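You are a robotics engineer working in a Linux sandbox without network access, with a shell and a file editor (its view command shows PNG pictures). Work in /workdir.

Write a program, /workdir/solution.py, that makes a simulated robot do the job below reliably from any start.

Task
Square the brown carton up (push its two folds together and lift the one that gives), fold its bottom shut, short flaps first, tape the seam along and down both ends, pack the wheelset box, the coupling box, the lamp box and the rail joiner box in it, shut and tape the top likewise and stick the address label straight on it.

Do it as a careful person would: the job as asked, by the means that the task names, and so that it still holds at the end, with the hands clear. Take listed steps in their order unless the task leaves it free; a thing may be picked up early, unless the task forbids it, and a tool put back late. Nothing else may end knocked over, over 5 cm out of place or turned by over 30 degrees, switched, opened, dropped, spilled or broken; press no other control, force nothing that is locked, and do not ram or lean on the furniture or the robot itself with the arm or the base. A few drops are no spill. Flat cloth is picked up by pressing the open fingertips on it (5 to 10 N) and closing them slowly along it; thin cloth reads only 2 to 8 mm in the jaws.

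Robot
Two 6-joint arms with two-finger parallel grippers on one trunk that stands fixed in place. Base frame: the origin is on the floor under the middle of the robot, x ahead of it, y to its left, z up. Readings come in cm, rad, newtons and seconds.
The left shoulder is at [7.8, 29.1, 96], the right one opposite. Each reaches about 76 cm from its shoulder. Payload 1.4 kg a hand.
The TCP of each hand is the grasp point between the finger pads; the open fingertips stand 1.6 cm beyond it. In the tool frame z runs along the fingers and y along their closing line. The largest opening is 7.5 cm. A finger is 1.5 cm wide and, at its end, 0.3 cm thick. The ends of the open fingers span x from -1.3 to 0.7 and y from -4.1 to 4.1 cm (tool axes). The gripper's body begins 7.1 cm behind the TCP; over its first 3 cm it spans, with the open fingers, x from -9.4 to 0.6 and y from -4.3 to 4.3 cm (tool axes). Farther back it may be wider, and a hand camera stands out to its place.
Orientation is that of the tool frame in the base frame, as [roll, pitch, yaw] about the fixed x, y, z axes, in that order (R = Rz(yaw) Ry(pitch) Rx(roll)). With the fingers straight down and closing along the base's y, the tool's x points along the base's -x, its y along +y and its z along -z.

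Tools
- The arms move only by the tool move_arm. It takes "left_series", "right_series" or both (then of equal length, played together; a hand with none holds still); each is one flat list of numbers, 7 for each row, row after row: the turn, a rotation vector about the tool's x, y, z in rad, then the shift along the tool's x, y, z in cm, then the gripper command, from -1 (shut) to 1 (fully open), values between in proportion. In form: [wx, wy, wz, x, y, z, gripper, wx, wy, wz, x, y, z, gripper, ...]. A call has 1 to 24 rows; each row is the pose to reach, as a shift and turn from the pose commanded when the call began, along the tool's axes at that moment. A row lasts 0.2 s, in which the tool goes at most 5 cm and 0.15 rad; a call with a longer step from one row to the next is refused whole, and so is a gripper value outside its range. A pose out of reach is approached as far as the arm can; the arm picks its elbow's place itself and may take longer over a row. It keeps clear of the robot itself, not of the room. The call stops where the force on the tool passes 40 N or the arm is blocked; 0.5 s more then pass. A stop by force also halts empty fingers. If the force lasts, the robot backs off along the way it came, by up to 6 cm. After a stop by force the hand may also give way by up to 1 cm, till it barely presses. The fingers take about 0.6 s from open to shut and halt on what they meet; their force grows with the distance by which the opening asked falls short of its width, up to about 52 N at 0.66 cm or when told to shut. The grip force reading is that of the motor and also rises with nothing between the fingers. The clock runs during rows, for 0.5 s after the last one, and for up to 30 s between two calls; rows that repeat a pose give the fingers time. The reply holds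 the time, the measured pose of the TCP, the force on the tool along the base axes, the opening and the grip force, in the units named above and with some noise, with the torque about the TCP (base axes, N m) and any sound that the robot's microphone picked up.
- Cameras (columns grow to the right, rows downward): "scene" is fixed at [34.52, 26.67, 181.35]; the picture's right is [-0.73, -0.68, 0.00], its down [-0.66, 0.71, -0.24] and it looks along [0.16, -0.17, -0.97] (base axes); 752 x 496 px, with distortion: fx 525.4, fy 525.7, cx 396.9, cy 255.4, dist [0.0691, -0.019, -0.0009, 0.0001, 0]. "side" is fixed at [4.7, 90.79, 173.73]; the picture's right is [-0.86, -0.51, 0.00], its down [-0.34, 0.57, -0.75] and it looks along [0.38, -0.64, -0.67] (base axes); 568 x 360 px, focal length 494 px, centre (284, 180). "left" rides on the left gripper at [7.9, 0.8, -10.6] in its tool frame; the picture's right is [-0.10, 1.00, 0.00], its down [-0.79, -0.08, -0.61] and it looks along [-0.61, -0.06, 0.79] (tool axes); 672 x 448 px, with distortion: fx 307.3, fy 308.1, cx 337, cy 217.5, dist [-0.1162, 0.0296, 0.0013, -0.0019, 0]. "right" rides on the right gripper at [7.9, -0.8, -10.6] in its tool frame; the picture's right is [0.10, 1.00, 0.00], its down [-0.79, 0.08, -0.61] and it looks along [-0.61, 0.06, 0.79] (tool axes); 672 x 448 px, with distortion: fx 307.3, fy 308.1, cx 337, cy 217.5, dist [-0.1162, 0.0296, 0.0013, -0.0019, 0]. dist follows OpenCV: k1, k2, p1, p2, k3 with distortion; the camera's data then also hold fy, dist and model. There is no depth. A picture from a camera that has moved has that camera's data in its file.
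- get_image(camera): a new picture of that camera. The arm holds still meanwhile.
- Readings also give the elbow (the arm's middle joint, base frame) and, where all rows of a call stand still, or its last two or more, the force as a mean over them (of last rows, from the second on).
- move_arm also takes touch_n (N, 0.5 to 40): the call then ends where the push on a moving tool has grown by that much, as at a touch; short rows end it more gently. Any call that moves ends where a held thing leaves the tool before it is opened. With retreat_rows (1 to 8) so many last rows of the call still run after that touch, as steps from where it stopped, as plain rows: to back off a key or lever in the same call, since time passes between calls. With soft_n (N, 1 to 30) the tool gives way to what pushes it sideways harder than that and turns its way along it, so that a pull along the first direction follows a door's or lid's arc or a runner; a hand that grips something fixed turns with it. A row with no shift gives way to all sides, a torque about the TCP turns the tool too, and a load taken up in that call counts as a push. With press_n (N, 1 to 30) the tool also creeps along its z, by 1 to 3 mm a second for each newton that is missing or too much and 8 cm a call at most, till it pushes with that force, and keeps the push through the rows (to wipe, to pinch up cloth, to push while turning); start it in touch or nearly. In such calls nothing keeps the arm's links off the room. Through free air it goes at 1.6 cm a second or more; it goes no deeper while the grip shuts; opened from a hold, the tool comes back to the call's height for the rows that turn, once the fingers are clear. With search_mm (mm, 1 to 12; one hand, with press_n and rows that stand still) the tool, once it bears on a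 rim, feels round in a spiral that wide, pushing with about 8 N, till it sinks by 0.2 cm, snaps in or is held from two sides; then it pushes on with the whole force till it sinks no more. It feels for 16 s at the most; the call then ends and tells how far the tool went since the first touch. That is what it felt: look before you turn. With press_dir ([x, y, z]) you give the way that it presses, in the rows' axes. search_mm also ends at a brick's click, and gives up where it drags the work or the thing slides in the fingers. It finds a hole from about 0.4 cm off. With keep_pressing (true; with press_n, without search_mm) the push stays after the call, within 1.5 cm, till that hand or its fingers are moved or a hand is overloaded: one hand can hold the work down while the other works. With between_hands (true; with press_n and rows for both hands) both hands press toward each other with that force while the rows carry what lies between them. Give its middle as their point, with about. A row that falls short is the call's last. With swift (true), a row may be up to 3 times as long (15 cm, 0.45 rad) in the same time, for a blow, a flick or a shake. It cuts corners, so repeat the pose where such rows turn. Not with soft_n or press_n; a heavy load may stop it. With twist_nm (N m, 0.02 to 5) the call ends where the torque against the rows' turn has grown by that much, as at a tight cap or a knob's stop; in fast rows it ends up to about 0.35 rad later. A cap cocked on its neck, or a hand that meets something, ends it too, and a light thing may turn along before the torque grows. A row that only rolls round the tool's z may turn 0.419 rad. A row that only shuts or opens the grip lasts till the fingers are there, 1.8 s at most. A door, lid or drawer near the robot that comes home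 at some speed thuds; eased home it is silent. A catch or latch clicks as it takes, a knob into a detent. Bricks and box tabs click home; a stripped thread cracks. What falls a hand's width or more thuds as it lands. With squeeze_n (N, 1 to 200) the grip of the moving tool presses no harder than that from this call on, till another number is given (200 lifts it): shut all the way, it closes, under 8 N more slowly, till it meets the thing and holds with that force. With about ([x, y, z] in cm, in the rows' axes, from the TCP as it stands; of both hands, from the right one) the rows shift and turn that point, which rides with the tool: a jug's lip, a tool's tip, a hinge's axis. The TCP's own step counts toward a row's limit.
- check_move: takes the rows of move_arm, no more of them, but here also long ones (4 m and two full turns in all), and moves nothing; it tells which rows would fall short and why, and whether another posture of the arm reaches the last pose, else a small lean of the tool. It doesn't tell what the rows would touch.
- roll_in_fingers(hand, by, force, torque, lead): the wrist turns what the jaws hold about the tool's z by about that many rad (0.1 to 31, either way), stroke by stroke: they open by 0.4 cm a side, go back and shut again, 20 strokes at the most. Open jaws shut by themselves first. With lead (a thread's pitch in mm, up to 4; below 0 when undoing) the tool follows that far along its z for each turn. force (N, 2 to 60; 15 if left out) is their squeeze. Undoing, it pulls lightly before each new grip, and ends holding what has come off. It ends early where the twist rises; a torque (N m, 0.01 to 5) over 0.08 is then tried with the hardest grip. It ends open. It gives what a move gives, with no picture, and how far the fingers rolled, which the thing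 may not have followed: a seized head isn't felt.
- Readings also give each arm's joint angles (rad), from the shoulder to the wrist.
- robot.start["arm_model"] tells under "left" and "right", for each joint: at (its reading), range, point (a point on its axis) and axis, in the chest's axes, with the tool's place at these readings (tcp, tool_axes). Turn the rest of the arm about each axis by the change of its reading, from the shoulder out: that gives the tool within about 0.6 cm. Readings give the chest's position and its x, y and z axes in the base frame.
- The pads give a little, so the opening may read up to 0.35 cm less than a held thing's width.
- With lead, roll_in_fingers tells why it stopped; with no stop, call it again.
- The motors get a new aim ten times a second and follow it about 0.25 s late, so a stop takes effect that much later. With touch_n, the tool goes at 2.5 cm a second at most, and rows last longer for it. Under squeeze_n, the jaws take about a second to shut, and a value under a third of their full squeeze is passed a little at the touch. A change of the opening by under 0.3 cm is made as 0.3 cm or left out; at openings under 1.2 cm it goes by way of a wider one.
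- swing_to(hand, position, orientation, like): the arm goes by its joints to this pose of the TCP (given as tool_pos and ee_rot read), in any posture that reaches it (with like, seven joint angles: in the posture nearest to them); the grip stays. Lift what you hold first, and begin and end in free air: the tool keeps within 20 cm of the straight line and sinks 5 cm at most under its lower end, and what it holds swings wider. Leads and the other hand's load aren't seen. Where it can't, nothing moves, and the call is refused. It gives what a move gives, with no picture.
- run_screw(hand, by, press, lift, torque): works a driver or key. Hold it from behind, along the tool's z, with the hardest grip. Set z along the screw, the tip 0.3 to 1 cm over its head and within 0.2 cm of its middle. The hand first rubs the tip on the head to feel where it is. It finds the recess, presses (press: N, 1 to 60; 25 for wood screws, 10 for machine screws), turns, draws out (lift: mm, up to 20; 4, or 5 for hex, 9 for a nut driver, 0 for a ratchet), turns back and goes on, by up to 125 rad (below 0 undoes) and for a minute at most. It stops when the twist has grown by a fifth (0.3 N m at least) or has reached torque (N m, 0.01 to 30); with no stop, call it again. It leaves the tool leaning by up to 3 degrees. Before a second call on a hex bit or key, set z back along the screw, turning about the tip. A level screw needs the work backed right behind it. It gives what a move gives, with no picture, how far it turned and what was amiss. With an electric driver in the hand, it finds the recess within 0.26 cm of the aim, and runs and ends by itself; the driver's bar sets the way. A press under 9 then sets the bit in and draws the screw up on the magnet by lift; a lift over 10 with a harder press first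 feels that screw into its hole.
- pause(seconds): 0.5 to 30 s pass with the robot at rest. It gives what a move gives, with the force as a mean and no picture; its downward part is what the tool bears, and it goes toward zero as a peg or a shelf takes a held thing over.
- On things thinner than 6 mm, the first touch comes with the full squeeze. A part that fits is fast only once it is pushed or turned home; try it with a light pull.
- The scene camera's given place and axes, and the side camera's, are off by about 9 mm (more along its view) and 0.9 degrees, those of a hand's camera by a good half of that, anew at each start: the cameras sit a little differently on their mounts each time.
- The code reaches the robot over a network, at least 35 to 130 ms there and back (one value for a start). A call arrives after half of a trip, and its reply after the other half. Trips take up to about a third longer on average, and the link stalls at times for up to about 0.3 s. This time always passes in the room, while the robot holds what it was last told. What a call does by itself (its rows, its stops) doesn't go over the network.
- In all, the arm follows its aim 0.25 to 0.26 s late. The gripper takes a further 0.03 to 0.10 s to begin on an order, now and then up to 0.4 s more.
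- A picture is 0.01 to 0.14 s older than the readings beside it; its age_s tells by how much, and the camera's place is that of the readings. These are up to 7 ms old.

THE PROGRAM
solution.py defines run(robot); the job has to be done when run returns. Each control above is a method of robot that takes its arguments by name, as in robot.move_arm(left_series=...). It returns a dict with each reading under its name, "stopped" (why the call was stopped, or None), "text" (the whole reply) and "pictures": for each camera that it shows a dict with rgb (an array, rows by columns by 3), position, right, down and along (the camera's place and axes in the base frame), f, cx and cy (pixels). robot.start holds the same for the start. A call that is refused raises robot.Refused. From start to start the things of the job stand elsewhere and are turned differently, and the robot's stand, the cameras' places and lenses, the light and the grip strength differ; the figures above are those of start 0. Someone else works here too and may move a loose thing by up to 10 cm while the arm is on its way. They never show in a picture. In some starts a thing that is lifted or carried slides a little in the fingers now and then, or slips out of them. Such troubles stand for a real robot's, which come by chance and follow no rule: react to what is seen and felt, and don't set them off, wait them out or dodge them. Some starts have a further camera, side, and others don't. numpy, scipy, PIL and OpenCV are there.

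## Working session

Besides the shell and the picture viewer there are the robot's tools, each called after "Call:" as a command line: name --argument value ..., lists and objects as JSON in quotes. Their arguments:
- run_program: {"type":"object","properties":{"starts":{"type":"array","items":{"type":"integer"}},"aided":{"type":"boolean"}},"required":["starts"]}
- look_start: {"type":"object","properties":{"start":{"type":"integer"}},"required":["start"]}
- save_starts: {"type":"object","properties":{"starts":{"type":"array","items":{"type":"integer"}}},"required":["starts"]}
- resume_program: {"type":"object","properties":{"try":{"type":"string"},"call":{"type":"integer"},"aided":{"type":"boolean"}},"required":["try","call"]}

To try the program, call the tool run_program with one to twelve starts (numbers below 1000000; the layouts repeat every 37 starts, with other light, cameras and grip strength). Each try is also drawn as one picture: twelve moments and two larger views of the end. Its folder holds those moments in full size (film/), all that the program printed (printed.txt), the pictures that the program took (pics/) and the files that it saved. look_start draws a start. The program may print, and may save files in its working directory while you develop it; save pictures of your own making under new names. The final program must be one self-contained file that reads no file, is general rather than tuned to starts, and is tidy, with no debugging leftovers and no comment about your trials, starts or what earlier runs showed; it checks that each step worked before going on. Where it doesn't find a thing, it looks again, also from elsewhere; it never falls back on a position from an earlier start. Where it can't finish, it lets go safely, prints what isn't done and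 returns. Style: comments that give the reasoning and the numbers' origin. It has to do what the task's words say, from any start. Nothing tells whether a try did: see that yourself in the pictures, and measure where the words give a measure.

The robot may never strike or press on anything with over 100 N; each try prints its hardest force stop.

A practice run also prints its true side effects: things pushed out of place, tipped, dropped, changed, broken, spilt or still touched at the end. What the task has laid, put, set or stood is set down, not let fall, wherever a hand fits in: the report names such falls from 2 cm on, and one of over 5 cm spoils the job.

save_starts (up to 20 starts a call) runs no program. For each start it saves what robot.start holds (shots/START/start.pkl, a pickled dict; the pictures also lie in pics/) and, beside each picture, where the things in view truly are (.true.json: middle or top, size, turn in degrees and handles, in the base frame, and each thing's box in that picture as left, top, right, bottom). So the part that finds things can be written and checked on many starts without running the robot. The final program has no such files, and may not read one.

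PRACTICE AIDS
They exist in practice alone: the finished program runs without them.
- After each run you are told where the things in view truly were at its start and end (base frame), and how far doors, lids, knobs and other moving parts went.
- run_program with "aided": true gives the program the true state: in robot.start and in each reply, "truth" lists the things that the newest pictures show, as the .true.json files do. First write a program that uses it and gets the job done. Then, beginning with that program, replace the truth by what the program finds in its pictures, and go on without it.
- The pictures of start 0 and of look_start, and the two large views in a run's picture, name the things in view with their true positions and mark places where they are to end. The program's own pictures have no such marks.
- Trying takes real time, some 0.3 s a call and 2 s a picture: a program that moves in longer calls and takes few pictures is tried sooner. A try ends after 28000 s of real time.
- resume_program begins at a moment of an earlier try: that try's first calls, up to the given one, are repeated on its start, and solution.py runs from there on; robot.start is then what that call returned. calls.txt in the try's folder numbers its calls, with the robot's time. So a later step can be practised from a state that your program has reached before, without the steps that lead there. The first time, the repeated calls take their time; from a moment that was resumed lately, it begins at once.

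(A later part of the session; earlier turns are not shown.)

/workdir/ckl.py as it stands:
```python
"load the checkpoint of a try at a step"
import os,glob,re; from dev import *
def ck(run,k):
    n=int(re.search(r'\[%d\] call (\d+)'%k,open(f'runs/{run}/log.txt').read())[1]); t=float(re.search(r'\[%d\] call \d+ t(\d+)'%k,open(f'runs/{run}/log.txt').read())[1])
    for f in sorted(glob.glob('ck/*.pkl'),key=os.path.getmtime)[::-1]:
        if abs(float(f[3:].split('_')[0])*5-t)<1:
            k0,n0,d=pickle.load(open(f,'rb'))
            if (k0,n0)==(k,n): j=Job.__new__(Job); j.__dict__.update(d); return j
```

```bash
cd /workdir && cat t_fetch.py; echo ------; cat fake.py; echo -----; cat solution_dev.py; echo ----; cat dev.py
```

```text
"dry run of fetch_gun from the drop states"
import sys,time,core
from ckl import *
from t_rect import true_gun,load
import re
class Ideal:
    class Refused(Exception): pass
def send(rig,goals,**kw):
    for h,rows in goals.items():
        for g in rows:
            q,room=h.joints_for(g); rig.worst=min(rig.worst,room)
        h.joints=q; h.tip,h.R=h.arm.forward(q)[:2]; h.goal=g; h.gap=g.gap; h.width=max(g.gap,2.2)
    rig.rows+=len(rows)
Rig.send=send; Rig.feel=lambda s,goals,**k:(s.move({h:[g] for h,g in goals.items()}),0)[1]
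class V: covers=[]
def att(g): return 'mid %s yaw %.0f pitch %.0f roll %.0f'%(g.at(GUN_MIDDLE),*Rotation.from_matrix(g.R).as_euler('ZYX',degrees=True))
class J(Job):
    def look(s,camera='scene'): v=V(); v.covers=[]; return v
    def let_gun_go(s):
        g=Pose(s.left.tip,s.left.R).then(s.gun_grip.inverse()); y,p,r=Rotation.from_matrix(g.R).as_euler('ZYX',degrees=True)
        print('     grip',s.gun_grip.p,'z',s.gun_grip.R[:,2],'-> let go at',att(g)); R=rz(y)@rx(0 if abs(r)<60 else np.sign(r)*90)
        s.true=on_bench(Pose(g.at(GUN_MIDDLE)-R@GUN_MIDDLE,R)); super().let_gun_go()
    def drag_gun(s,gun):
        
        if not super().drag_gun(gun): return False
        s.true=gun._replace(p=gun.p+s.rig.obstacles['gun'][0].p-gun.at(HANDLE)); print('     dragged to',att(s.true)); return True
    def best_gun_grip(s,gun): r=super().best_gun_grip(gun); print('     fault %.0f'%r[0],end=''); return r
core.find_gun=lambda views:(j.true,99); core.fit_gun=lambda v,g,f:(j.true,99)
def flat(x,y,yaw,roll=0,pitch=0): R=rz(yaw)@ry(pitch)@rx(roll); return on_bench(Pose(vec(x,y,0)-R@HANDLE,R))
cases=[(n,None) for n in (2,4,8,13,15,17,18,23,26)]+[(0,flat(66,26,125,90)),(6,flat(67,24,-130,180)),(17,flat(75,17,94)),(17,flat(75,24,106)),(18,flat(77,49,180))]
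if len(sys.argv)>1: cases=[cases[int(a)] for a in sys.argv[1:]]
for n,g in cases:
    j=ck(f'084_start{n}',7); j.__class__=J; j.rig.worst=9; j.rig.rows=0
    if g is None:
        T=eval(re.search(r'## gun (.*)',open(f'runs/084_start{n}/log.txt').read())[1]); g=Pose(*true_gun(T))
    j.true=g; print(n,'front %.0f'%j.front,'carton',j.carton.place.p,'park',j.gun_park.p,att(g)); t0=time.time()
    try: j.fetch_gun()
    except Snag as e: print('   SNAG',e,[f.name for f in traceback.extract_tb(e.__traceback__)[1:]])
    print('   %.0f s, rows %d, worst room %.2f'%(time.time()-t0,j.rig.rows,j.rig.worst),flush=True)
------
"""Dry run: ideal arms, truth for sight, no contacts. Finds reach and route troubles."""
import glob, json, sys, time, core, util, traceback, warnings; warnings.simplefilter("ignore")
from core import *
np.set_printoptions(precision=1,suppress=True,linewidth=200)
class Fake:
    def __init__(s,st): s.start=st; s.r=dict(st); s.n=0; s.rows=0; s.worst=s.body=s.arms=(9,)
    def pause(s,seconds): return s.r
    def move_arm(s,**kw):
        s.n+=1; r=s.r; r['text']='heard: rip, rip, rip, rip, rip, snap'; r['stopped']=None
        who=[f.name for f in traceback.extract_stack() if f.name not in('send','move','go','move_arm','<module>','shift')][-1]
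        for h,side in(('left',1),('right',-1)):
            if h+'_series' not in kw: continue
            rows=np.reshape(kw[h+'_series'],(-1,7)); p0=vec(*r[h+'_tool_pos']); R0=Rotation.from_euler('xyz',r[h+'_ee_rot']).as_matrix(); s.rows+=len(rows)
            assert length(np.diff(rows[:,3:6],axis=0,prepend=0)).max()<5
            for w in rows:
                p,R=p0+R0@w[3:6],R0@turn(w[:3]); q,m=Arm(side).inverse(p+1.6*R[:,2],R)
                k=np.minimum(q-LOWEST,HIGHEST-q)
                s.worst=min(s.worst,(round(float(m),2),h[0],'D' if k.min()>m+1e-6 else 'J%d'%(k.argmin()+1),who))
                if rig:
                    hd=rig[0].left if side>0 else rig[0].right; mid,rad=Arm(side).bulk(q,3.75*(w[6]+1))
                    if 'trunk' in rig[0].obstacles: s.body=min(s.body,(round(float((distances(mid,rig[0].obstacles['trunk'])-rad[:,None]).min()),1),h[0],who))
            r[h+'_tool_pos']=p; r[h+'_ee_rot']=Rotation.from_matrix(R).as_euler('xyz'); r[h+'_gripper_width']=3.75*(w[6]+1)
        B=[Arm(sd).bulk(Arm(sd).inverse(vec(*r[h+'_tool_pos'])+1.6*(R:=Rotation.from_euler('xyz',r[h+'_ee_rot']).as_matrix())[:,2],R)[0],r[h+'_gripper_width']) for h,sd in(('left',1),('right',-1))]
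        s.arms=min(s.arms,(round(float((length(B[0][0][:,None]-B[1][0])-B[0][1][:,None]-B[1][1]).min()),1),who))
        return r
rig=[]
class Dry(Job):
    def look(s,camera='scene'): return View(s.robot.start['pictures']['scene'])
    def calibrate(s,scene):
        for poses in SHOWING: s.rig.travel({hand: Goal(vec(x, y, 93), aim(azimuth, 68, 90 * hand.side), gap=0) for hand, (x, y, azimuth) in zip(s.rig.hands, poses)})
        for poses in LOOKING: s.rig.travel({hand: Goal(vec(*pose[:3]), aim(*pose[3:]), gap=WIDE) for hand, pose in zip(s.rig.hands, poses)})
    def spot(s,view,name,guesses,reach,swing):
        if name in s.places: return True
        shape=s.thing(name).shape; p=max((view.find(shape,g,reach,swing) for g in guesses),key=lambda f:f[1])[0]
        T={t['name']:t for f in glob.glob(f'shots/{s.robot.no}/pics/*.true.json') for d in [json.load(open(f))] for t in (d['things'] if isinstance(d,dict) else d)}
        if not hasattr(s,'off'):
            q=view.find(s.thing('wheelset box').shape,p,(20,10),30)[0]; s.off=np.r_[(vec(*T['wheelset box']['centre'])-q.p)[:2],0]
        s.note(name,p._replace(p=p.p+s.off)); return True
    def search(s,name): s.rest()
    def see_label(s,seat,up=0): return seat
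    def gun_offset(s): return np.zeros(3),1
    def reach_for(s,name,goals_of,camera): s.rig.travel(goals_of(s.places[name])); s.what=name; return s.places[name]
    def see_carton(s,*a): s.rest()
    def approach(s,goals_of): s.rig.travel(goals_of(s.carton.place)); s.what='flap'; return s.carton.place
def feel(s,goals,**k): s.move({h:[g] for h,g in goals.items()}); return 0
Rig.feel=feel; g0=Rig.grip; c0=Rig.choose
def grip(s,hand,gap,**k):
    g0(s,hand,gap,**k)
    if gap==0: hand.width=BOXES[job.what][1][1] if job.what in BOXES else 2.2 if job.what=='gun' else .27
def why(s,hand,goals,without):
    out=[]
    for i,g in enumerate(goals):
        q,m=hand.joints_for(g); k=np.minimum(q-LOWEST,HIGHEST-q); out.append((np.degrees(m)/8,'%d:'%i+('D' if k.min()>m+1e-6 else 'J%d'%(k.argmin()+1))))
        mid,rad=hand.arm.bulk(q,hand.gap if goals[0].gap is None else goals[0].gap,hand.cargo)
        for n,b in s.obstacles.items():
            if n not in('bench',*without): d=(distances(mid,b)-rad[:,None]).min(1); out.append((d.min()/1.5,'%d:%s#%d'%(i,n[:6],d.argmin()-len(d))))
    return min(out)[1]
def choose(s,hand,styles,goals_of,without=(),enough=1):
    st=c0(s,hand,styles,goals_of,without,enough); e=s.ease(hand,goals_of(st),without)
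    if e<.5 and not any(f.name in('<lambda>','ease') for f in traceback.extract_stack()[-5:-1]): notes.append('%s:%s ease %.1f(%s)'%(traceback.extract_stack()[-2].name,hand.name[0],e,why(s,hand,goals_of(st),without)))
    return st
Carton.mended=lambda s,v:s; Rig.grip=grip; Rig.choose=choose
core.Hand.command_for=lambda s,goal:(goal.p-goal.R@s.point,goal.R)
def main(args):
  global job,notes
  for n in map(int,args):
      r=Fake(util.load(n)); r.no=n; job=Dry(r); t0=time.time(); notes=[]; rig[:]=[job.rig]
      for k,(name,step) in enumerate(job.steps()):
          r.worst=r.body=r.arms=(9,)
          try: step()
          except Snag as e: notes.append(f'FAIL {name}: {e} {[f.name+str(f.lineno) for f in traceback.extract_tb(e.__traceback__)[1:4]]}'); break
          if r.worst[0]<.03: notes.append(f'[{k}]{r.worst}')
          if r.body[0]<.5: notes.append(f'[{k}]body{r.body}')
          if r.arms[0]<2: notes.append(f'[{k}]arms{r.arms}')
      print(n,'calls',r.n,'rows',r.rows,'%.0fs'%(time.time()-t0),*notes,flush=True)
if __name__=='__main__': main(sys.argv[1:])
-----
import sys; sys.path.insert(0,'/workdir')
import dev
def run(robot): dev.go(robot)
----
"""Development harness: checkpoints, truth comparison, optional truth override."""
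import os, sys, pickle, time, traceback, numpy as np
import core
from core import *
np.set_printoptions(precision=1,suppress=True,linewidth=200)
class Tap:
    "counts calls, keeps the newest truth"
    def __init__(s,robot): s.r=robot; s.start=robot.start; s.n=0; s.T={}; s.fresh={}; s.t=robot.start.get('t',0); s.last=robot.start; s.take(robot.start)
    def take(s,r):
        t=r.get('truth')
        if t is not None:
            things={x['name'].replace('brown carton ',''):x for x in (t.get('things',[]) if isinstance(t,dict) else t)}
            s.T.update(things); s.fresh=things
        if 'left_tool_pos' in r: s.last=r; s.t=r['t']
    def __getattr__(s,k):
        f=getattr(s.r,k)
        if k=='Refused': return f
        def call(**kw):
            r=f(**kw); s.n+=1; s.take(r)
            if k=='get_image': s.pic=r['pictures'][kw['camera']]
            else:
                odd=[l[:110] for l in r['text'].split('\n') if not l.startswith(('t:','left_','right_','chest','heard: rip','heard: snap','stops so far')) and 'joints allow' not in l and l.strip()]
                if odd: print('   !!',s.n,odd)
            return r
        return call
def true_carton(T,like):
    "Carton from the listed parts, in the attitude of `like`"
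    ang=lambda n:T[n]['now'] if n in T else None
    th=next((T[n]['now'] for n in('left wall','right wall') if n in T),None)
    if th is None: th=180-T['back wall']['now'] if 'back wall' in T else 90
    u,v,w=Y,Z,X; d=-u*cos(th)+v*sin(th); P=[];W=[]
    mids={'front':-d*MID_X,'back':d*MID_X,'left':u*MID_Y,'right':-u*MID_Y}
    for k,m in mids.items():
        n='brown carton' if k=='front' else k+' wall'
        if n in T: P.append(m); W.append(T[n]['centre'])
        for e,sg in(('bottom',-1),('top',1)):
            n=f'{k} {e} flap'
            if n in T: P.append(m+w*sg*(4.6 if k in('front','back') else 4.25)); W.append(T[n]['pivot'])
    if len(P)<3: return None
    P,W=np.array(P),np.array(W,float); R=Rotation.align_vectors(W-W.mean(0),P-P.mean(0))[0].as_matrix(); c=W.mean(0)-R@P.mean(0)
    yaw=bearing(R@u)-90; Q=rz(yaw); own=Q@ry(-90) if like.lying else Q
    e='top' if like.foot_shut else 'bottom'; sg=1 if e=='top' else -1
    tilt=np.degrees(np.arccos(np.clip((R@w*sg)@own[:,2],-1,1))); bk=(R@v)@own[:,0]>0
    f=lambda k,old:T.get(f'{k} {e} flap',{'now':np.nan})['now']
    return Carton(Place(c,yaw),like.lying,like.foot_shut,(th-90)*(1 if bk else -1),f('front' if bk else 'back',like.near),f('back' if bk else 'front',like.far),f('left',like.left),f('right',like.right)),tilt
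def brief(c): return '%s %.0f s%.0f n%.0f f%.0f l%.0f r%.0f'%(c.place.p,c.place.yaw,*c[3:8])
TRUE={'board':'spares board','label':'address label','gun':'red tape gun','flat carton':'brown carton'}
class Dev(Job):
    override=False; verbose=True
    def look(s,camera='scene'):
        v=super().look(camera); r=s.robot
        pickle.dump(dict(n=r.n,camera=camera,picture=r.pic,truth=r.fresh,covers=v.covers,eye=v.eye,axes=v.axes,errors=s.errors,joints={h.name:h.joints for h in s.rig.hands},carton=s.carton,places=dict(s.places),stage=getattr(s,'stage',''),by=traceback.extract_stack()[-2].name,
                         hands={h.name:(h.tip,h.R,h.width) for h in s.rig.hands}),open('look_%03d.pkl'%r.n,'wb'))
        return v
    def calibrate(s,scene):
        super().calibrate(scene); T=s.robot.T; E=[]
        for k,p in s.places.items():
            t=T.get(TRUE.get(k,k))
            if t: E.append((p.p-(t['handles'][0] if k=='gun' else t['centre']))[:2])
        print('   calibrated: things off',np.mean(E,0),'sd',np.std(E,0),'zeros',*[np.degrees(s.errors[h][:6]).round().astype(int) for h in('left','right')])
    def gun_offset(s):
        r=super().gun_offset(); print('    gun offset',r[0].round(2).tolist(),'%.2f'%r[1]); return r
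    def see_label(s,seat,up=0):
        r=super().see_label(seat,up); t=s.robot.fresh.get('address label')
        print('## label',s.robot.n,r and (seat.local(r.p)[:2],round(r.yaw-seat.yaw,1)),'true',t and (seat.local(vec(*t['centre'])),round(float(fold_angle(t['yaw']-seat.yaw,90)),1),t['tilt'])); return r
    def draw_box(s,name,ease):
        p=s.places[name]; super().draw_box(name,ease); print('## drew',s.robot.n,name,p.p[:2],round(p.yaw),'->',s.places[name].p[:2],round(s.places[name].yaw),'ease %.1f'%ease(s.places[name]))
    def find_box(s,name):
        n=s.robot.n; super().find_box(name); t=s.robot.T.get(name)
        print('   find_box',name,'calls',s.robot.n-n,'err',(s.places[name].p-t['centre'])[:2])
    def drag_gun(s,gun): r=super().drag_gun(gun); print('## drag',s.robot.n,r); return r
    def topple_gun(s,gun): r=super().topple_gun(gun); print('## topple',s.robot.n,r); return r
    def hold_gun(s,grip):
        if traceback.extract_stack()[-2].name=='carry_gun': print('## carry',s.robot.n,'grip',grip.p,grip.R[:,2],'width',s.left.width)
        super().hold_gun(grip)
    def clear_hands(s): print('   snag at call',s.robot.n); super().clear_hands()
    def note(s,name,place):
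        super().note(name,place); t=s.robot.fresh.get(TRUE.get(name,name))
        if t and s.verbose and traceback.extract_stack()[-2].name=='spot':
            p=t['handles'][0] if name=='gun' else t['centre']; print('   ',name,place.p[:2],round(place.yaw),'err',(place.p-p)[:2])
    def see_carton(s,*unknown):
        like=s.carton
        try: super().see_carton(*unknown); like=s.carton
        except Snag as e:
            if not s.override: raise
            print('   VISION',e)
        t=true_carton(s.robot.fresh,like)
        if t:
            print('   ',s.robot.n,'true',brief(t[0]),'tilt %.0f'%t[1],'| err',(s.carton.place.p-t[0].place.p)[:2],'%.0f'%(s.carton.place.yaw-t[0].place.yaw),*['%s%+.0f'%(k[0],getattr(s.carton,k)-getattr(t[0],k)) for k in unknown])
            if s.override:
                if t[1]>12: raise Snag('wrong attitude')
                if s.carton.place.differs(t[0].grounded().place,.8,3): s.note_carton(s.carton._replace(place=t[0].place))
                s.note_carton(s.carton._replace(**{k:getattr(t[0],k) for k in unknown if np.isfinite(getattr(t[0],k))}))
LOG=[]
def _send(rig,goals,_orig=Rig.send,**kw):
    h0=Counter(rig.heard)
    try: return _orig(rig,goals,**kw)
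    finally:
        tap=rig.robot
        if isinstance(tap,Tap):
            by=[f for f in traceback.extract_stack()[:-1] if f.name not in('move','go','shift','grip','follow','fold','stroke','squeeze','settle')]
            rec=dict(n=tap.n,by=f'{by[-1].name}:{by[-1].lineno}',heard=dict(rig.heard-h0),T=dict(tap.fresh),t=tap.t,carton=getattr(rig,'job',None) and rig.job.carton,
                hands={h.name[0]:dict(goal=goals[h][-1] if h in goals else None,p=h.p,R=h.R,tip=h.tip,cmd=h.command,w=h.width,F=vec(*tap.last[h.name+'_ft_force'])) for h in rig.hands})
            with open('trace.pkl','ab') as f: pickle.dump(rec,f)
Rig.send=_send
def key(r): return np.r_[r['t']*.2,r['left_tool_pos'],r['right_tool_pos']]
class Log:
    "everything goes to log.txt; only snags reach the tool's reply"
    def __init__(s): s.f=open('log.txt','w'); s.out=sys.stdout; s.line=''; s.stage=''
    def write(s,t):
        s.f.write(t); s.f.flush(); s.line+=t
        while '\n' in s.line:
            l,s.line=s.line.split('\n',1)
            if l.startswith('['): s.stage=l.split(']')[0]+']'
            if l.startswith(('Once','FAILED','end','While','##')): s.out.write(s.stage+' '+l.replace('Once more, since ','').replace('np.float64','').replace('array','')[:220]+'\n')
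    def flush(s): pass
def go(robot,*a,**k):
    sys.stdout=log=Log()
    try: go_(robot,*a,**k)
    finally: sys.stdout=log.out
def go_(robot,cls=Dev,until=None,first=None):
    tap=Tap(robot); job=cls(tap); k0=0; t0=time.time()
    if robot.start['t']>0:
        f=min(os.listdir('/workdir/ck'),key=lambda f:length(vec(*map(float,f[:-4].split('_')))-key(robot.start))-1e-10*(os.path.getmtime('/workdir/ck/'+f)-1.79e9))
        k0,tap.n,d=pickle.load(open('/workdir/ck/'+f,'rb')); d['robot']=d['rig'].robot=tap; job.__dict__.update(d)
    job.rig.job=job; JOB[:]=[job]
    for h in job.rig.hands:
        if not hasattr(h,'holds'): h.take(None,(),None)
    for k,(name,step) in enumerate(job.steps()):
        if k<k0: continue
        if k==until: break
        if k>k0:
            job.rig.pause(.5); job.rig.robot=job.rig.job=None; d={a:b for a,b in job.__dict__.items() if a!='robot'}
            pickle.dump((k,tap.n,d),open('/workdir/ck/'+'_'.join('%.2f'%x for x in key(tap.last))+'.pkl','wb')); job.rig.robot=tap; job.rig.job=job
        print(f'[{k}] call {tap.n} t{tap.t:.0f} {name}'); job.stage=name
        try: job.attempt(step) if hasattr(job,'attempt') else step()
        except Exception as e:
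            print('FAILED at call',tap.n,repr(e),[f'{f.name}:{f.lineno}' for f in traceback.extract_tb(e.__traceback__)[1:]])
            if hasattr(job,'give_up'): job.give_up()
            traceback.print_exc(file=sys.stdout); job.look(); job.look('left'); job.look('right')
            t=job.carton and true_carton(tap.T,job.carton)
            if t: print('true',brief(t[0]),t[1])
            break
    print('end call',tap.n,'t',tap.t,'real %.0f s'%(time.time()-t0))
def att(g): return '%s ypr %s'%(g.at(GUN_MIDDLE),Rotation.from_matrix(g.R).as_euler('ZYX',degrees=True).round().astype(int))
def _gun_note(f):
    def g(views,*a,**k):
        r=f(views,*a,**k)
        fr=[x for x in traceback.extract_stack() if x.name in('fetch_gun','carry_gun')]
        if fr and traceback.extract_stack()[-2].name!='find_gun' and r[0] is not None:
            from t_rect import true_gun
            T=JOB[0].robot.fresh.get('red tape gun') or JOB[0].robot.T.get('red tape gun'); t=Pose(*true_gun(T))
            print('## %s %d: ev %.0f'%(f.__name__,JOB[0].robot.n,r[1]),att(r[0]),'| true',att(t),'off %.1f cm %.0f deg'%(length(t.at(GUN_MIDDLE)-r[0].at(GUN_MIDDLE)),np.degrees(length(rotvec(t.R.T@r[0].R)))))
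        return r
    return g
JOB=[]
core.find_gun=_gun_note(core.find_gun)
```

```bash
cd /workdir && cat src/c_rig.py src/b_arm.py; ls runs/102_start1006/film; sed -n 680,730p runs/102_start1006/calls.txt | tr '\n' ';'
```

```text
# ---------------------------------------------------------------------------------------
# Moving the hands
# ---------------------------------------------------------------------------------------

WIDE = 7.5          # the largest opening
NOTHING = vec(0, 0, 0)

# A waypoint: where the hand's working point is to be, the tool's axes, the force that the
# point is to exert there, and the opening (None leaves it as it is).
Goal = namedtuple("Goal", "p R push gap", defaults=(NOTHING, None))


class Hand:
    def __init__(self, name, side):
        self.name, self.side = name, side
        self.arm = Arm(side)      # as it truly is, once it has been calibrated
        self.nominal = Arm(side)  # as the robot takes it to be
        self.gap = WIDE           # the opening last asked for
        self.point = NOTHING      # the working point, in the tool's axes from the fingertips
        self.source = None        # where it took a box from
        self.take(None, (), None)

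    def take(self, name, cargo, refuge, weight=(NOTHING, NOTHING)):
        """Cargo is the thing as balls; the refuge a goal where it is out of the way."""
        self.holds, self.cargo, self.refuge, self.weight = name, cargo, refuge, weight

    def let_go(self):
        self.take(None, (), None)
        self.work_with(NOTHING)

    def read(self, reply):
        R = Rotation.from_euler("xyz", reply[self.name + "_ee_rot"]).as_matrix()
        self.reading = vec(*reply[self.name + "_tool_pos"]) + TIP * R[:, 2], R
        self.joints = self.nominal.inverse(*self.reading)[0]
        self.tip, self.R = self.arm.forward(self.joints)[:2]
        self.width = reply[self.name + "_gripper_width"]

    def correct(self, errors):
        self.arm = Arm(self.side, errors)
        self.tip, self.R = self.arm.forward(self.joints)[:2]
        self.goal = Goal(self.p, self.R)

    @property
    def p(self):
        """Where the working point is, by the readings."""
        return self.tip + self.R @ self.point

    def restart(self):
        """The robot takes the measured pose as its new command after a stop."""
        self.command = self.reading
        self.goal = Goal(self.p, self.R)

    def recover_command(self):
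        """A hand that was bearing on something springs away after a stop, so its reading
        was not its command. In free air the two agree, but for some millimetres."""
        p, R = self.command_for(Goal(self.p, self.R))
        if length(p - self.command[0]) > 0.6 or length(rotvec(R.T @ self.command[1])) > 0.035:
            self.command, self.goal = (p, R), Goal(self.p, self.R)

    def joints_for(self, goal):
        return self.arm.inverse(goal.p - goal.R @ self.point, goal.R)

    def work_with(self, point):
        self.goal = self.goal._replace(p=self.goal.p + self.goal.R @ (point - self.point))
        self.point = point

    def command_for(self, goal):
        joints, room = self.joints_for(goal)
        if room < -0.15:
            raise Snag(f"the {self.name} hand can't reach {goal.p.round()}")
        return self.nominal.forward(self.arm.brace(joints, [self.weight, (self.point, -goal.push)]))[:2]

    def bulk(self, joints, gap=None):
        return self.arm.bulk(joints, self.gap if gap is None else gap, self.cargo)

    def eases(self, goals, blocks, cargo=()):
        """For a table of goals: 1 where the arm has 8 degrees of room in its joints and 1.5 cm
        of air; less as it gets tight, below 0 where it doesn't work."""
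        joints, room = self.joints_for(goals)
        ease = np.minimum(np.degrees(room) / 8, 1)
        for some in np.array_split(np.flatnonzero(ease > -1), len(ease) // 150 + 1):
            middles, radii = self.arm.bulk(joints[some], goals.gap, cargo)
            ease[some] = np.minimum(ease[some], (distances(middles, blocks) - radii[:, None]).min((1, 2)) / 1.5)
        return ease

    def covers(self):
        """Blocks that stand for this arm where it may hide something from a camera."""
        links = self.arm.forward(self.joints)[2]
        upper = np.linspace(self.arm.turret, links[0], 5)
        parts = [((-4.4, 0, -11), (5.5, 5.5, 3)), ((-4.4, 0, -18), (3.6, 3.6, 4)),
                 ((5.5, 0, -13.2), (5.2, 2, 2))]
        for y in (-self.width / 2 - 0.5, self.width / 2 + 0.5):
            parts += [((-1.5, y, -1.5), (2.5, 0.7, 1.7)), ((-3.5, y, -5.5), (4.5, 1.5, 2.5))]
        return ([Block(self.tip + self.R @ middle, self.R, vec(*half)) for middle, half in parts]
                + [Block(p, LEVEL, vec(3.8, 3.8, 3.8)) for p in (*links, *upper)])


class Rig:
    """The two arms, and what they have to keep clear of."""

    def __init__(self, robot):
        self.robot = robot
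        self.left, self.right = self.hands = Hand("left", 1), Hand("right", -1)
        self.obstacles = {}
        self.heard = Counter()
        self.read(robot.start)
        for hand in self.hands:
            hand.restart()

    def read(self, reply):
        for hand in self.hands:
            hand.read(reply)
        for sounds in re.findall(r"heard: (.*)", reply["text"]):
            self.heard.update(re.findall(r"\w+", sounds))

    def other(self, hand):
        return self.right if hand is self.left else self.left

    def blocks(self, without=()):
        return [b for name, group in self.obstacles.items() if name not in without for b in group]

    def pause(self, seconds):
        self.read(self.robot.pause(seconds=seconds))

    def send(self, goals, **options):
        """Plays one row for each goal."""
        rows = {hand: [] for hand in goals}
        last = {hand: hand.command for hand in goals}
        for step in zip(*goals.values()):
            ahead = {hand: hand.command_for(goal) for hand, goal in zip(goals, step)}
            # Bracing can lengthen a row beyond the 5 cm and 0.15 rad allowed.
            parts = max(int(max(length(ahead[h][0] - last[h][0]) / 4.6,
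                                length(rotvec(last[h][1].T @ ahead[h][1])) / 0.145)) + 1 for h in goals)
            for hand, goal in zip(goals, step):
                (p0, R0), (p1, R1) = last[hand], ahead[hand]
                rows[hand] += [(p0 + (p1 - p0) * share, blend(R0, R1, share), goal)
                               for share in np.arange(1, parts + 1) / parts]
            last = ahead
        for first in range(0, len(next(iter(rows.values()))), 24):
            series = {}
            for hand in goals:
                p0, R0 = hand.command
                series[hand.name + "_series"] = [
                    float(number) for p, R, goal in rows[hand][first:first + 24]
                    for number in (*rotvec(R0.T @ R), *((p - TIP * R[:, 2] - p0) @ R0 + TIP * Z),
                                   np.clip(2 * goal.gap / WIDE - 1, -1, 1))]
            reply = self.robot.move_arm(**series, **options)
            self.read(reply)
            for hand in goals:
                p, R, hand.goal = rows[hand][first:first + 24][-1]
                hand.command, hand.gap = (p, R), hand.goal.gap
            if reply["stopped"]:
                for hand in self.hands:
                    hand.restart()
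                raise Snag("a move was stopped: " + reply["stopped"][:60])
            short = [hand for hand in goals if re.search(
                rf"^{hand.name}.*(out of reach|would meet)", reply["text"], re.MULTILINE)]
            for hand in short:
                hand.restart()
            if short:
                raise Snag(f"the {short[0].name} hand fell short of its pose")

    def move(self, paths, step=1.5, **options):
        """Takes the hands together through their goals, along straight lines of step cm a row."""
        goals = {hand: [hand.goal._replace(gap=hand.gap)] for hand in paths}
        for targets in zip(*paths.values()):
            starts = [goals[hand][-1] for hand in paths]
            # The force changes by 3 N a row at the most, so that it doesn't come as a blow.
            count = max(int(max(length(b.p - a.p) / step, length(b.push - a.push) / 3,
                                length(rotvec(a.R.T @ b.R)) / min(0.08 * step, 0.13))) + 1
                        for a, b in zip(starts, targets))
            for hand, a, b in zip(paths, starts, targets):
                gap = a.gap if b.gap is None else b.gap
                goals[hand] += [Goal(a.p + (b.p - a.p) * share, blend(a.R, b.R, share),
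                                     a.push + (b.push - a.push) * share, a.gap + (gap - a.gap) * share)
                                for share in np.arange(1, count + 1) / count]
        self.send({hand: rows[1:] for hand, rows in goals.items()}, **options)

    def go(self, hand, *goals, **options):
        self.move({hand: goals}, **options)

    def shift(self, hand, *offsets, **options):
        """Moves the hand by these offsets from its last goal, and lets its push go."""
        p, R = hand.goal[:2]
        self.go(hand, *[Goal(p + offset, R) for offset in offsets], **options)

    def grip(self, hand, gap, **options):
        self.send({hand: [hand.goal._replace(gap=gap)] * 3}, **options)

    def settle(self, hand, goal, within=0.1):
        """Goes to a goal in free air and takes out what the joints' friction leaves over."""
        self.go(hand, goal, step=1)
        for _ in range(2):
            if length(goal.p - hand.p) > within:
                self.go(hand, goal._replace(p=hand.goal.p + 0.8 * (goal.p - hand.p)))

    def feel(self, goals, before=1.0, beyond=2.0, stride=0.4):
        """Edges the hands along their pushes till they meet something near their goals, and
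        leaves them bearing on it. Gives how much farther off it was, averaged over the hands.

        The force reading is swamped by friction, but a hand that stops following is plain.
        """
        ways = {hand: goal.push / length(goal.push) for hand, goal in goals.items()}

        def at(depth):
            return {hand: [goal._replace(p=goal.p + ways[hand] * depth, push=NOTHING)]
                    for hand, goal in goals.items()}

        def reached():
            return np.mean([(hand.p - goal.p) @ ways[hand] for hand, goal in goals.items()])

        # The run-up turns the joints' friction the way it will act from here on.
        self.move({hand: far + at(-before)[hand] for hand, far in at(-before - 1).items()}, step=0.8)
        last = reached()
        lag = np.clip(-before - last, 0, 0.4)
        for depth in np.arange(stride - before, beyond, stride):
            self.move(at(depth))
            if reached() - last < 0.45 * stride:
                offset = reached() + lag
                self.move({hand: [goal._replace(p=goal.p + ways[hand] * offset)]
                           for hand, goal in goals.items()})
                return offset
            last = reached()
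        raise Snag("nothing was felt where it should be")

    def travel(self, goals):
        """Takes the hands to their goals, one after the other, clear of everything known."""
        if not self.try_travel(goals):
            raise Snag("there is no way for " + " and ".join(
                f"the {hand.name} hand to {goal.p.round()}" for hand, goal in goals.items()))

    def try_travel(self, goals):
        # 2.5 cm cover the arm's errors and cut corners with ease, 1.2 cm will just do.
        for margin, order in product((2.5, 1.2), permutations(goals)):
            routes = self.routes({hand: goals[hand] for hand in order}, margin)
            if routes:
                for hand, rows in routes.items():
                    self.send({hand: rows})
                return True
        return False

    def routes(self, goals, margin):
        postures = {hand: hand.joints for hand in self.hands}
        routes = {}
        for hand, goal in goals.items():
            gap = hand.gap if goal.gap is None else goal.gap
            end, room = hand.joints_for(goal)
            if room < -0.04:
                return None
            other = self.other(hand).bulk(postures[self.other(hand)])
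            # The robot itself stops an arm that comes within 1 cm of the other one.
            route = air_between(hand.arm.bulk(end, gap), other) > 1 and find_route(
                postures[hand], end, partial(hand.bulk, gap=max(gap, hand.width)), self.blocks(), other, margin)
            if not route:
                return None
            postures[hand] = end
            # Rows as long as a row may be, evenly spaced along the route.
            joints = np.vstack([np.linspace(a, b, 40) for a, b in zip(route, route[1:])])
            tips, axes, _ = hand.arm.forward(joints)
            turns = length(rotvec(np.swapaxes(axes[:-1], 1, 2) @ axes[1:]))
            way = np.cumsum([0, *np.maximum(length(np.diff(tips, axis=0)) / 4, turns / 0.13) + 1e-9])
            marks = np.linspace(0, way[-1], int(way[-1]) + 2)[1:]
            tips, axes, _ = hand.arm.forward(np.column_stack([np.interp(marks, way, q) for q in joints.T]))
            routes[hand] = [Goal(tip + R @ hand.point, R, NOTHING, gap) for tip, R in zip(tips, axes)]
        return routes

    def ease(self, hand, goals, without=()):
        """How easy the hardest of these goals is. The bench is left to the goals themselves."""
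        table = Goal(np.array([g.p for g in goals]), np.array([g.R for g in goals]),
                     gap=hand.gap if goals[0].gap is None else goals[0].gap)
        return hand.eases(table, self.blocks(("bench", *without)), hand.cargo).min()

    def choose(self, hand, styles, goals_of, without=(), enough=1):
        """The first style of doing something that is easy enough for the arm, or else the easiest."""
        best = None, -np.inf
        for style in styles:
            ease = self.ease(hand, goals_of(style), without)
            if ease >= enough:
                return style
            best = max(best, (style, ease), key=lambda pair: pair[1])
        return best[0]


# ---------------------------------------------------------------------------------------
# The arm: joints, give, bulk and routes. A hand's pose is that of its fingertips.
# ---------------------------------------------------------------------------------------

TIP = 1.6   # from the TCP to the fingertips
HAND_CAMERA = vec(7.9, 0, -10.6 - TIP)

# From robot.start["arm_model"]: a turret, three joints in its plane, a sideways joint, a roll.
TURRET = vec(6, 30, 96)
SHOULDER_OFFSET, UPPER_ARM, ELBOW_OFFSET, FOREARM, WRIST_LINK = 2.0, 26.4, 6.0, 24.5, 7.4
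WRIST_TO_TIP = vec(4.4, 0, 16.63 + TIP)
LOWEST = vec(-2.583, -1.536, 0.035, -1.536, 0.035, -2.059)
HIGHEST = vec(3.019, 2.059, 3.054, 1.536, 3.107, 2.059)
HOME = vec(0, 0.473, 1.62, 1.052, 1.571, 0)
# N cm per rad, from how far each joint reads off its command under a known push.
STIFFNESS = vec(25000, 25000, 25000, 1150, 1150, 1100)
# About how many cm the hand moves for a rad of each joint.
LEVERS = vec(45, 45, 35, 24, 18, 10)
LINK_RADIUS = 4.2


class Arm:
    """Side is +1 for left. The errors are each joint's true angle when it reads nought, and
    then how far the TCP is from its reading at the home posture, which is next to nothing."""

    def __init__(self, side, errors=np.zeros(9)):
        self.side, self.zero, self.turret = side, errors[:6], TURRET * (1, side, 1)
        tips, axes, _ = self.forward(np.array([HOME - self.zero, HOME]))
        read, true = tips - TIP * axes[..., 2]
        self.turret = self.turret + read - true + errors[6:]

    def forward(self, joints):
        """Fingertips, tool axes and points along the forearm and wrist."""
        q = np.moveaxis(joints + self.zero, -1, 0)[..., None]
        out = X * np.cos(q[0]) - Y * np.sin(q[0])
        sideways = X * np.sin(q[0]) + Y * np.cos(q[0])

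        def link(from_upright):
            return out * np.sin(from_upright) + Z * np.cos(from_upright)

        forearm, last = q[1] + q[2], q[1] + q[2] + q[3]
        elbow = (self.turret + SHOULDER_OFFSET * out + UPPER_ARM * link(q[1])
                 + ELBOW_OFFSET * link(forearm - np.pi / 2))
        bend = elbow + FOREARM * link(forearm)
        wrist = bend + WRIST_LINK * link(last)
        z = link(last) * np.sin(q[4]) - sideways * np.cos(q[4])
        unrolled = link(last + np.pi / 2)
        x = unrolled * np.cos(q[5]) - np.cross(z, unrolled) * np.sin(q[5])
        R = np.stack([x, np.cross(z, x), z], -1)
        # The last two points stand for the motor that sticks out on the back of the wrist.
        links = [elbow + (bend - elbow) * share for share in (0, 0.25, 0.5, 0.75, 1)]
        links += [wrist, wrist - 5.5 * unrolled, (bend + wrist) / 2 - 5 * unrolled]
        return wrist + R @ WRIST_TO_TIP, R, np.stack(links, -2)

    def inverse(self, tip, R):
        """Joint angles for a pose, and how many rad of room are left (below zero: out of reach)."""
        x, z = R[..., 0], R[..., 2]
        wrist = tip - R @ WRIST_TO_TIP - self.turret
        azimuth = np.arctan2(wrist[..., 1], wrist[..., 0])
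        c, s = np.cos(azimuth), np.sin(azimuth)
        last = np.arctan2(z[..., 0] * c + z[..., 1] * s, z[..., 2])
        sideways = np.arccos(np.clip(z[..., 0] * s - z[..., 1] * c, -1, 1))
        out = np.hypot(wrist[..., 0], wrist[..., 1]) - SHOULDER_OFFSET - WRIST_LINK * np.sin(last)
        up = wrist[..., 2] - WRIST_LINK * np.cos(last)
        span, lower = np.hypot(out, up), np.hypot(ELBOW_OFFSET, FOREARM)
        bend = np.arccos(np.clip((span**2 - UPPER_ARM**2 - lower**2) / (2 * UPPER_ARM * lower), -1, 1))
        shoulder = np.arctan2(out, up) - np.arctan2(lower * np.sin(bend), UPPER_ARM + lower * np.cos(bend))
        elbow = bend + np.arctan2(ELBOW_OFFSET, FOREARM)
        unrolled = np.stack([np.cos(last) * c, np.cos(last) * s, -np.sin(last)], -1)
        roll = np.arctan2((np.cross(x, unrolled) * z).sum(-1), (x * unrolled).sum(-1))
        pitch = fold_angle(last - shoulder - elbow, 2 * np.pi)
        joints = np.stack([-azimuth, shoulder, elbow, pitch, sideways, roll], -1) - self.zero
        room = np.minimum(joints - LOWEST, HIGHEST - joints).min(-1)
        # The arm is stretched at 51.6 cm; the last centimetre is of no use.
        return joints, np.minimum(room, (50.5 - span) * 0.08)

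    def brace(self, joints, loads):
        """The angles to command so that the soft joints, bent by the loads, come to the
        given ones. A load is a point in the tool's axes and the force that acts on it."""
        tips, axes, _ = self.forward(np.vstack([joints, joints + 1e-4 * np.eye(6)]))
        work = sum((tips + axes @ point) @ force for point, force in loads)
        return joints - (work[1:] - work[0]) / 1e-4 / STIFFNESS

    def carry(self, view, joints, mount):
        """A view of the hand's camera, put where this arm and the error of its mount have it."""
        (read_tip, read_R, _), (tip, R, _) = Arm(self.side).forward(joints), self.forward(joints)
        eye = tip + R @ ((view.eye - read_tip) @ read_R + mount[:3])
        return view.moved(np.append(eye - view.eye, rotvec(R @ turn(mount[3:]) @ read_R.T)))

    def bulk(self, joints, gap, cargo=()):
        """The arm as balls: their middles and radii. Cargo is rows of x, y, z, radius."""
        tip, R, links = self.forward(joints)
        balls = np.vstack([np.pad(hand_points(gap), ((0, 0), (0, 1))), np.reshape(cargo, (-1, 4))])
        middles = tip[..., None, :] + np.einsum("...ij,kj->...ki", R, balls[:, :3])
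        return (np.concatenate([middles, links], -2),
                np.append(balls[:, 3], [LINK_RADIUS] * links.shape[-2]))


def hand_points(gap):
    """Points on the outside of a hand that is open by gap, in its axes."""
    points = []
    for back in (0, 1.5, 3, 5, 7, 8.6):
        # A finger is a plate: one edge straight, one slanted, thicker toward its root.
        thick, slanted = 0.3 + 0.22 * back, -1.3 - 0.94 * back
        for x, y in ((0.7, thick), ((0.7 + slanted) / 2, thick), (slanted, 0.3 * thick)):
            points += [(x, gap / 2 + y, -back), (x, -gap / 2 - y, -back)]
    points += [(x, y, z) for x in (0.6, -4.4, -9.4) for y in (-4.3, 0, 4.3) for z in (-8.7, -11.7)]
    points += [(x, y, z) for x in (7, 10.5) for y in (-2.3, 2.3) for z in (-11.3, -15)]   # camera
    points += [(3, 0, -13), (5, 0, -13)]                                                  # its stalk
    points += [(-4.4 + 3.3 * cos(a), 3.3 * sin(a), z) for a in range(0, 360, 60)          # motor
               for z in (-15, -19, -22)]
    return np.array(points)


def air_between(balls, others):
    """The least gap between two lots of balls; the first may be given for many postures."""
    (middles, radii), (other_middles, other_radii) = balls, others
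    return (length(middles[..., None, :] - other_middles) - radii[:, None] - other_radii).min((-2, -1))


def find_route(start, goal, shape, blocks, other, margin):
    """Joint postures from start to goal that keep shape(joints) a margin from the blocks and
    the other arm's balls, or None. Two trees of free moves grow till they meet."""
    def clearances(joints):
        middles, radii = shape(joints)
        to_blocks = (distances(middles, blocks) - radii[:, None]).min(1)
        return np.column_stack([to_blocks, air_between((middles, radii), other) - 1.5]), middles

    end_gaps, end_middles = clearances(np.array([start, goal]))

    def walk(a, b):
        """The free part of the move from a to b, and whether that is all of it."""
        count = int(np.abs((b - a) * LEVERS).sum() / 2) + 1
        joints = a + (b - a) * np.arange(1, count + 1)[:, None] / count
        gaps, middles = clearances(joints)
        # Near an end that is closer to something than the margin, the need starts from
        # what that end has and grows with the distance from it.
        away = length(middles[:, None] - end_middles).max(-1)
        free = (gaps >= np.minimum(margin, (end_gaps - 0.25 + margin * away[..., None] / 12).min(1))).all(1)
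        return joints[:count if free.all() else free.argmin()], free.all()

    def grow(tree, target):
        branch = min(tree, key=lambda b: np.abs((b[-1] - target) * LEVERS).sum())
        joints, arrived = walk(branch[-1], target)
        if len(joints):
            branch = branch + [joints[-1]]
            tree.append(branch)
        return branch, arrived

    if walk(start, goal)[1]:
        return [start, goal]
    chance = np.random.default_rng(0)
    # Stay in front of the trunk, with the elbow up.
    low = np.min([start, goal, np.maximum(LOWEST + 0.06, (-1.3, -0.8, 0, -2, 0, -3))], 0)
    high = np.max([start, goal, np.minimum(HIGHEST - 0.06, (1.3, 1.5, 2.6, 2, 4, 3))], 0)
    trees = [[start]], [[goal]]
    for attempt in range(400):
        mine, theirs = trees[attempt % 2], trees[1 - attempt % 2]
        stride = chance.normal(size=6) * chance.choice([3, 8]) / LEVERS
        near, _ = grow(mine, np.clip(mine[chance.integers(len(mine))][-1] + stride, low, high))
        far, met = grow(theirs, near[-1])
        if met:
            break
    else:
        return None
    route = (near + far[-2::-1])[::-1 if attempt % 2 else 1]
    for _ in range(40):   # cut the detours
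        i, j = sorted(chance.integers(len(route) - 1, size=2))
        a, b = (route[k] + (route[k + 1] - route[k]) * chance.random() for k in (i, j))
        if i < j and walk(a, b)[1]:
            route = route[:i + 1] + [a, b] + route[j + 1:]
    return route
00_0s.png
01_482s.png
02_1062s.png
03_1674s.png
04_1844s.png
05_2016s.png
06_2121s.png
07_2184s.png
08_2265s.png
09_2376s.png
10_2414s.png
11_2494s.png
680 1674.3 s get_image;681 1692.8 s move_arm;682 1694.7 s move_arm;683 1696.5 s move_arm;684 1698.2 s move_arm;685 1701.0 s move_arm;686 1702.8 s move_arm;687 1703.5 s move_arm;688 1705.0 s move_arm;689 1706.2 s move_arm;690 1709.8 s move_arm;691 1709.8 s get_image;692 1712.4 s move_arm;693 1712.5 s get_image;694 1712.6 s get_image;695 1730.7 s move_arm;696 1730.7 s get_image;697 1735.1 s move_arm;698 1739.3 s move_arm;699 1739.3 s get_image;700 1741.5 s move_arm;701 1742.2 s move_arm;702 1743.0 s move_arm;703 1743.7 s move_arm;704 1744.5 s move_arm;705 1745.2 s move_arm;706 1746.3 s move_arm;707 1749.7 s move_arm;708 1752.2 s pause;709 1754.4 s move_arm;710 1756.0 s move_arm;711 1758.8 s move_arm;712 1763.5 s move_arm;713 1763.6 s get_image;714 1770.8 s move_arm;715 1775.8 s move_arm;716 1775.8 s get_image;717 1777.7 s move_arm;718 1778.5 s move_arm;719 1779.3 s move_arm;720 1780.1 s move_arm;721 1780.8 s move_arm;722 1781.6 s move_arm;723 1782.6 s move_arm;724 1784.6 s move_arm;725 1787.2 s pause;726 1788.9 s move_arm;727 1790.5 s move_arm;728 1793.1 s move_arm;729 1798.1 s move_arm;730 1798.1 s get_image;
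```

```bash
cd /workdir && cat ckl.py; ls -d runs/*_start7 runs/*_start44 2>/dev/null; awk '{printf "%s:%s(%.1f) ", $1, substr($4,1,1), $2-p; p=$2} $4=="get_image"{c++; if(c%3==0)printf "\n"}' <(sed -n 271,400p runs/102_start1006/calls.txt); cat util.py; ls runs/102_start1006/pics | sed -n 100,130p
```

```text
"load the checkpoint of a try at a step"
import os,glob,re; from dev import *
def ck(run,k):
    n=int(re.search(r'\[%d\] call (\d+)'%k,open(f'runs/{run}/log.txt').read())[1]); t=float(re.search(r'\[%d\] call \d+ t(\d+)'%k,open(f'runs/{run}/log.txt').read())[1])
    for f in sorted(glob.glob('ck/*.pkl'),key=os.path.getmtime)[::-1]:
        if abs(float(f[3:].split('_')[0])*5-t)<1:
            k0,n0,d=pickle.load(open(f,'rb'))
            if (k0,n0)==(k,n): j=Job.__new__(Job); j.__dict__.update(d); return j
runs/078_start7
runs/079_start7
runs/096_start7
271:m(644.3) 272:m(2.2) 273:m(1.5) 274:m(1.8) 275:m(1.8) 276:m(1.7) 277:m(0.8) 278:m(1.8) 279:m(1.1) 280:m(3.8) 281:g(0.0) 282:m(2.6) 283:g(0.1) 284:g(0.0) 
285:m(17.4) 286:m(2.2) 287:m(1.5) 288:m(1.8) 289:m(1.6) 290:m(1.7) 291:m(0.8) 292:m(1.5) 293:m(1.2) 294:m(3.7) 295:g(0.0) 296:m(2.6) 297:g(0.1) 298:g(0.1) 
299:m(16.3) 300:m(2.0) 301:m(1.5) 302:m(1.8) 303:m(1.5) 304:m(1.7) 305:m(0.8) 306:m(1.6) 307:m(1.1) 308:m(3.7) 309:g(0.0) 310:m(2.7) 311:g(0.1) 312:g(0.1) 
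313:m(14.6) 314:m(2.1) 315:m(1.6) 316:m(1.8) 317:m(1.4) 318:m(1.8) 319:m(0.7) 320:m(1.6) 321:m(1.2) 322:m(2.9) 323:g(0.1) 324:m(2.6) 325:g(0.0) 326:g(0.1) 
327:m(17.5) 328:m(2.1) 329:m(1.6) 330:m(1.8) 331:m(1.7) 332:m(1.7) 333:m(0.8) 334:m(1.6) 335:m(1.1) 336:m(3.9) 337:g(0.0) 338:m(2.6) 339:g(0.1) 340:g(0.0) 
341:m(16.3) 342:m(2.1) 343:m(1.6) 344:m(1.8) 345:m(1.5) 346:m(1.8) 347:m(0.7) 348:m(1.6) 349:m(1.1) 350:m(1.2) 351:m(1.5) 352:m(1.8) 353:m(3.6) 354:m(1.0) 355:g(0.0) 356:m(2.6) 357:g(0.1) 358:m(2.6) 359:g(0.1) 
360:g(0.0) 361:m(17.0) 362:m(2.2) 363:m(1.5) 364:m(1.9) 365:m(1.5) 366:m(1.8) 367:m(0.7) 368:m(1.6) 369:m(1.1) 370:m(3.7) 371:g(0.1) 372:m(2.6) 373:g(0.1) 
374:g(0.0) 375:m(17.2) 376:m(2.2) 377:m(2.0) 378:m(1.7) 379:m(1.6) 380:m(1.8) 381:m(0.7) 382:m(1.6) 383:m(1.1) 384:m(3.8) 385:g(0.0) 386:m(2.6) 387:g(0.1) 
388:g(0.0) 389:m(16.6) 390:m(1.9) 391:m(1.6) 392:m(1.7) 393:m(1.7) 394:m(1.7) 395:m(0.8) 396:m(1.6) 397:m(1.1) 398:m(3.7) 399:g(0.0) 400:m(2.7) import numpy as np, cv2, json, glob, pickle
from PIL import Image
def load(s): return pickle.load(open(f'/workdir/shots/{s}/start.pkl','rb'))
def truth(s):
    T={}
    for f in glob.glob(f'/workdir/shots/{s}/pics/*.true.json'):
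        for t in json.load(open(f))['things']: T[t['name']]=t
    return T
def loadpic(path):
    p=json.load(open(path.replace('.png','.json')))
    p={k:(np.array(v) if isinstance(v,list) else v) for k,v in p.items()}
    p['rgb']=np.array(Image.open(path).convert('RGB'))
    return p
def project(p,X):
    X=np.asarray(X,float)
    d=X-p['position']
    z=d@p['along']; x=d@p['right']/z; y=d@p['down']/z
    k=p.get('dist')
    if k is not None:
        r2=x*x+y*y; g=1+k[0]*r2+k[1]*r2*r2+k[4]*r2**3
        x,y=x*g+2*k[2]*x*y+k[3]*(r2+2*x*x), y*g+k[2]*(r2+2*y*y)+2*k[3]*x*y
    return np.stack([p['f']*x+p['cx'],p.get('fy',p['f'])*y+p['cy']],-1)
def ray(p,uv):
    uv=np.asarray(uv,float)
    xd=(uv[...,0]-p['cx'])/p['f']; yd=(uv[...,1]-p['cy'])/p.get('fy',p['f'])
    x,y=xd,yd
    k=p.get('dist')
    if k is not None:
        for _ in range(20):
            r2=x*x+y*y; g=1+k[0]*r2+k[1]*r2*r2+k[4]*r2**3
            x,y=(xd-2*k[2]*x*y-k[3]*(r2+2*x*x))/g,(yd-k[2]*(r2+2*y*y)-2*k[3]*x*y)/g
    return x[...,None]*p['right']+y[...,None]*p['down']+p['along']
def onz(p,uv,z):
    r=ray(p,uv); return p['position']+r*((z-p['position'][2])/r[...,2])[...,None]
def top(p,z,x0=25,x1=90,y0=-45,y1=70,s=10,grid=True):
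    xs=x1-np.arange(int((x1-x0)*s))/s; ys=y1-np.arange(int((y1-y0)*s))/s
    X=np.stack(list(np.meshgrid(xs,ys,indexing='ij'))+[np.full((len(xs),len(ys)),z)],-1)
    uv=project(p,X).astype(np.float32)
    im=cv2.remap(p['rgb'],uv[...,0],uv[...,1],cv2.INTER_CUBIC)
    if grid:
        for x in range(int(np.ceil(x0/10))*10,int(x1),10):
            r=min(int((x1-x)*s),im.shape[0]-1); im[r,::4]=(0,255,255); cv2.putText(im,str(x),(0,r),0,.45,(0,255,255))
        for y in range(int(np.ceil(y0/10))*10,int(y1),10):
            c=min(int((y1-y)*s),im.shape[1]-1); im[::4,c]=(0,255,255); cv2.putText(im,str(y),(c,12),0,.45,(0,255,255))
    return im
def save(im,name): Image.fromarray(im).save('/workdir/v/'+name+'.png')
197_left.png
201_left.json
201_left.png
202_left.json
202_left.png
204_scene.json
204_scene.png
206_scene.json
206_scene.png
208_left.json
208_left.png
228_scene.json
228_scene.png
230_scene.json
230_scene.png
236_scene.json
236_scene.png
239_left.json
239_left.png
269_scene.json
269_scene.png
271_left.json
271_left.png
273_left.json
273_left.png
274_scene.json
274_scene.png
286_left.json
286_left.png
288_left.json
288_left.png
```

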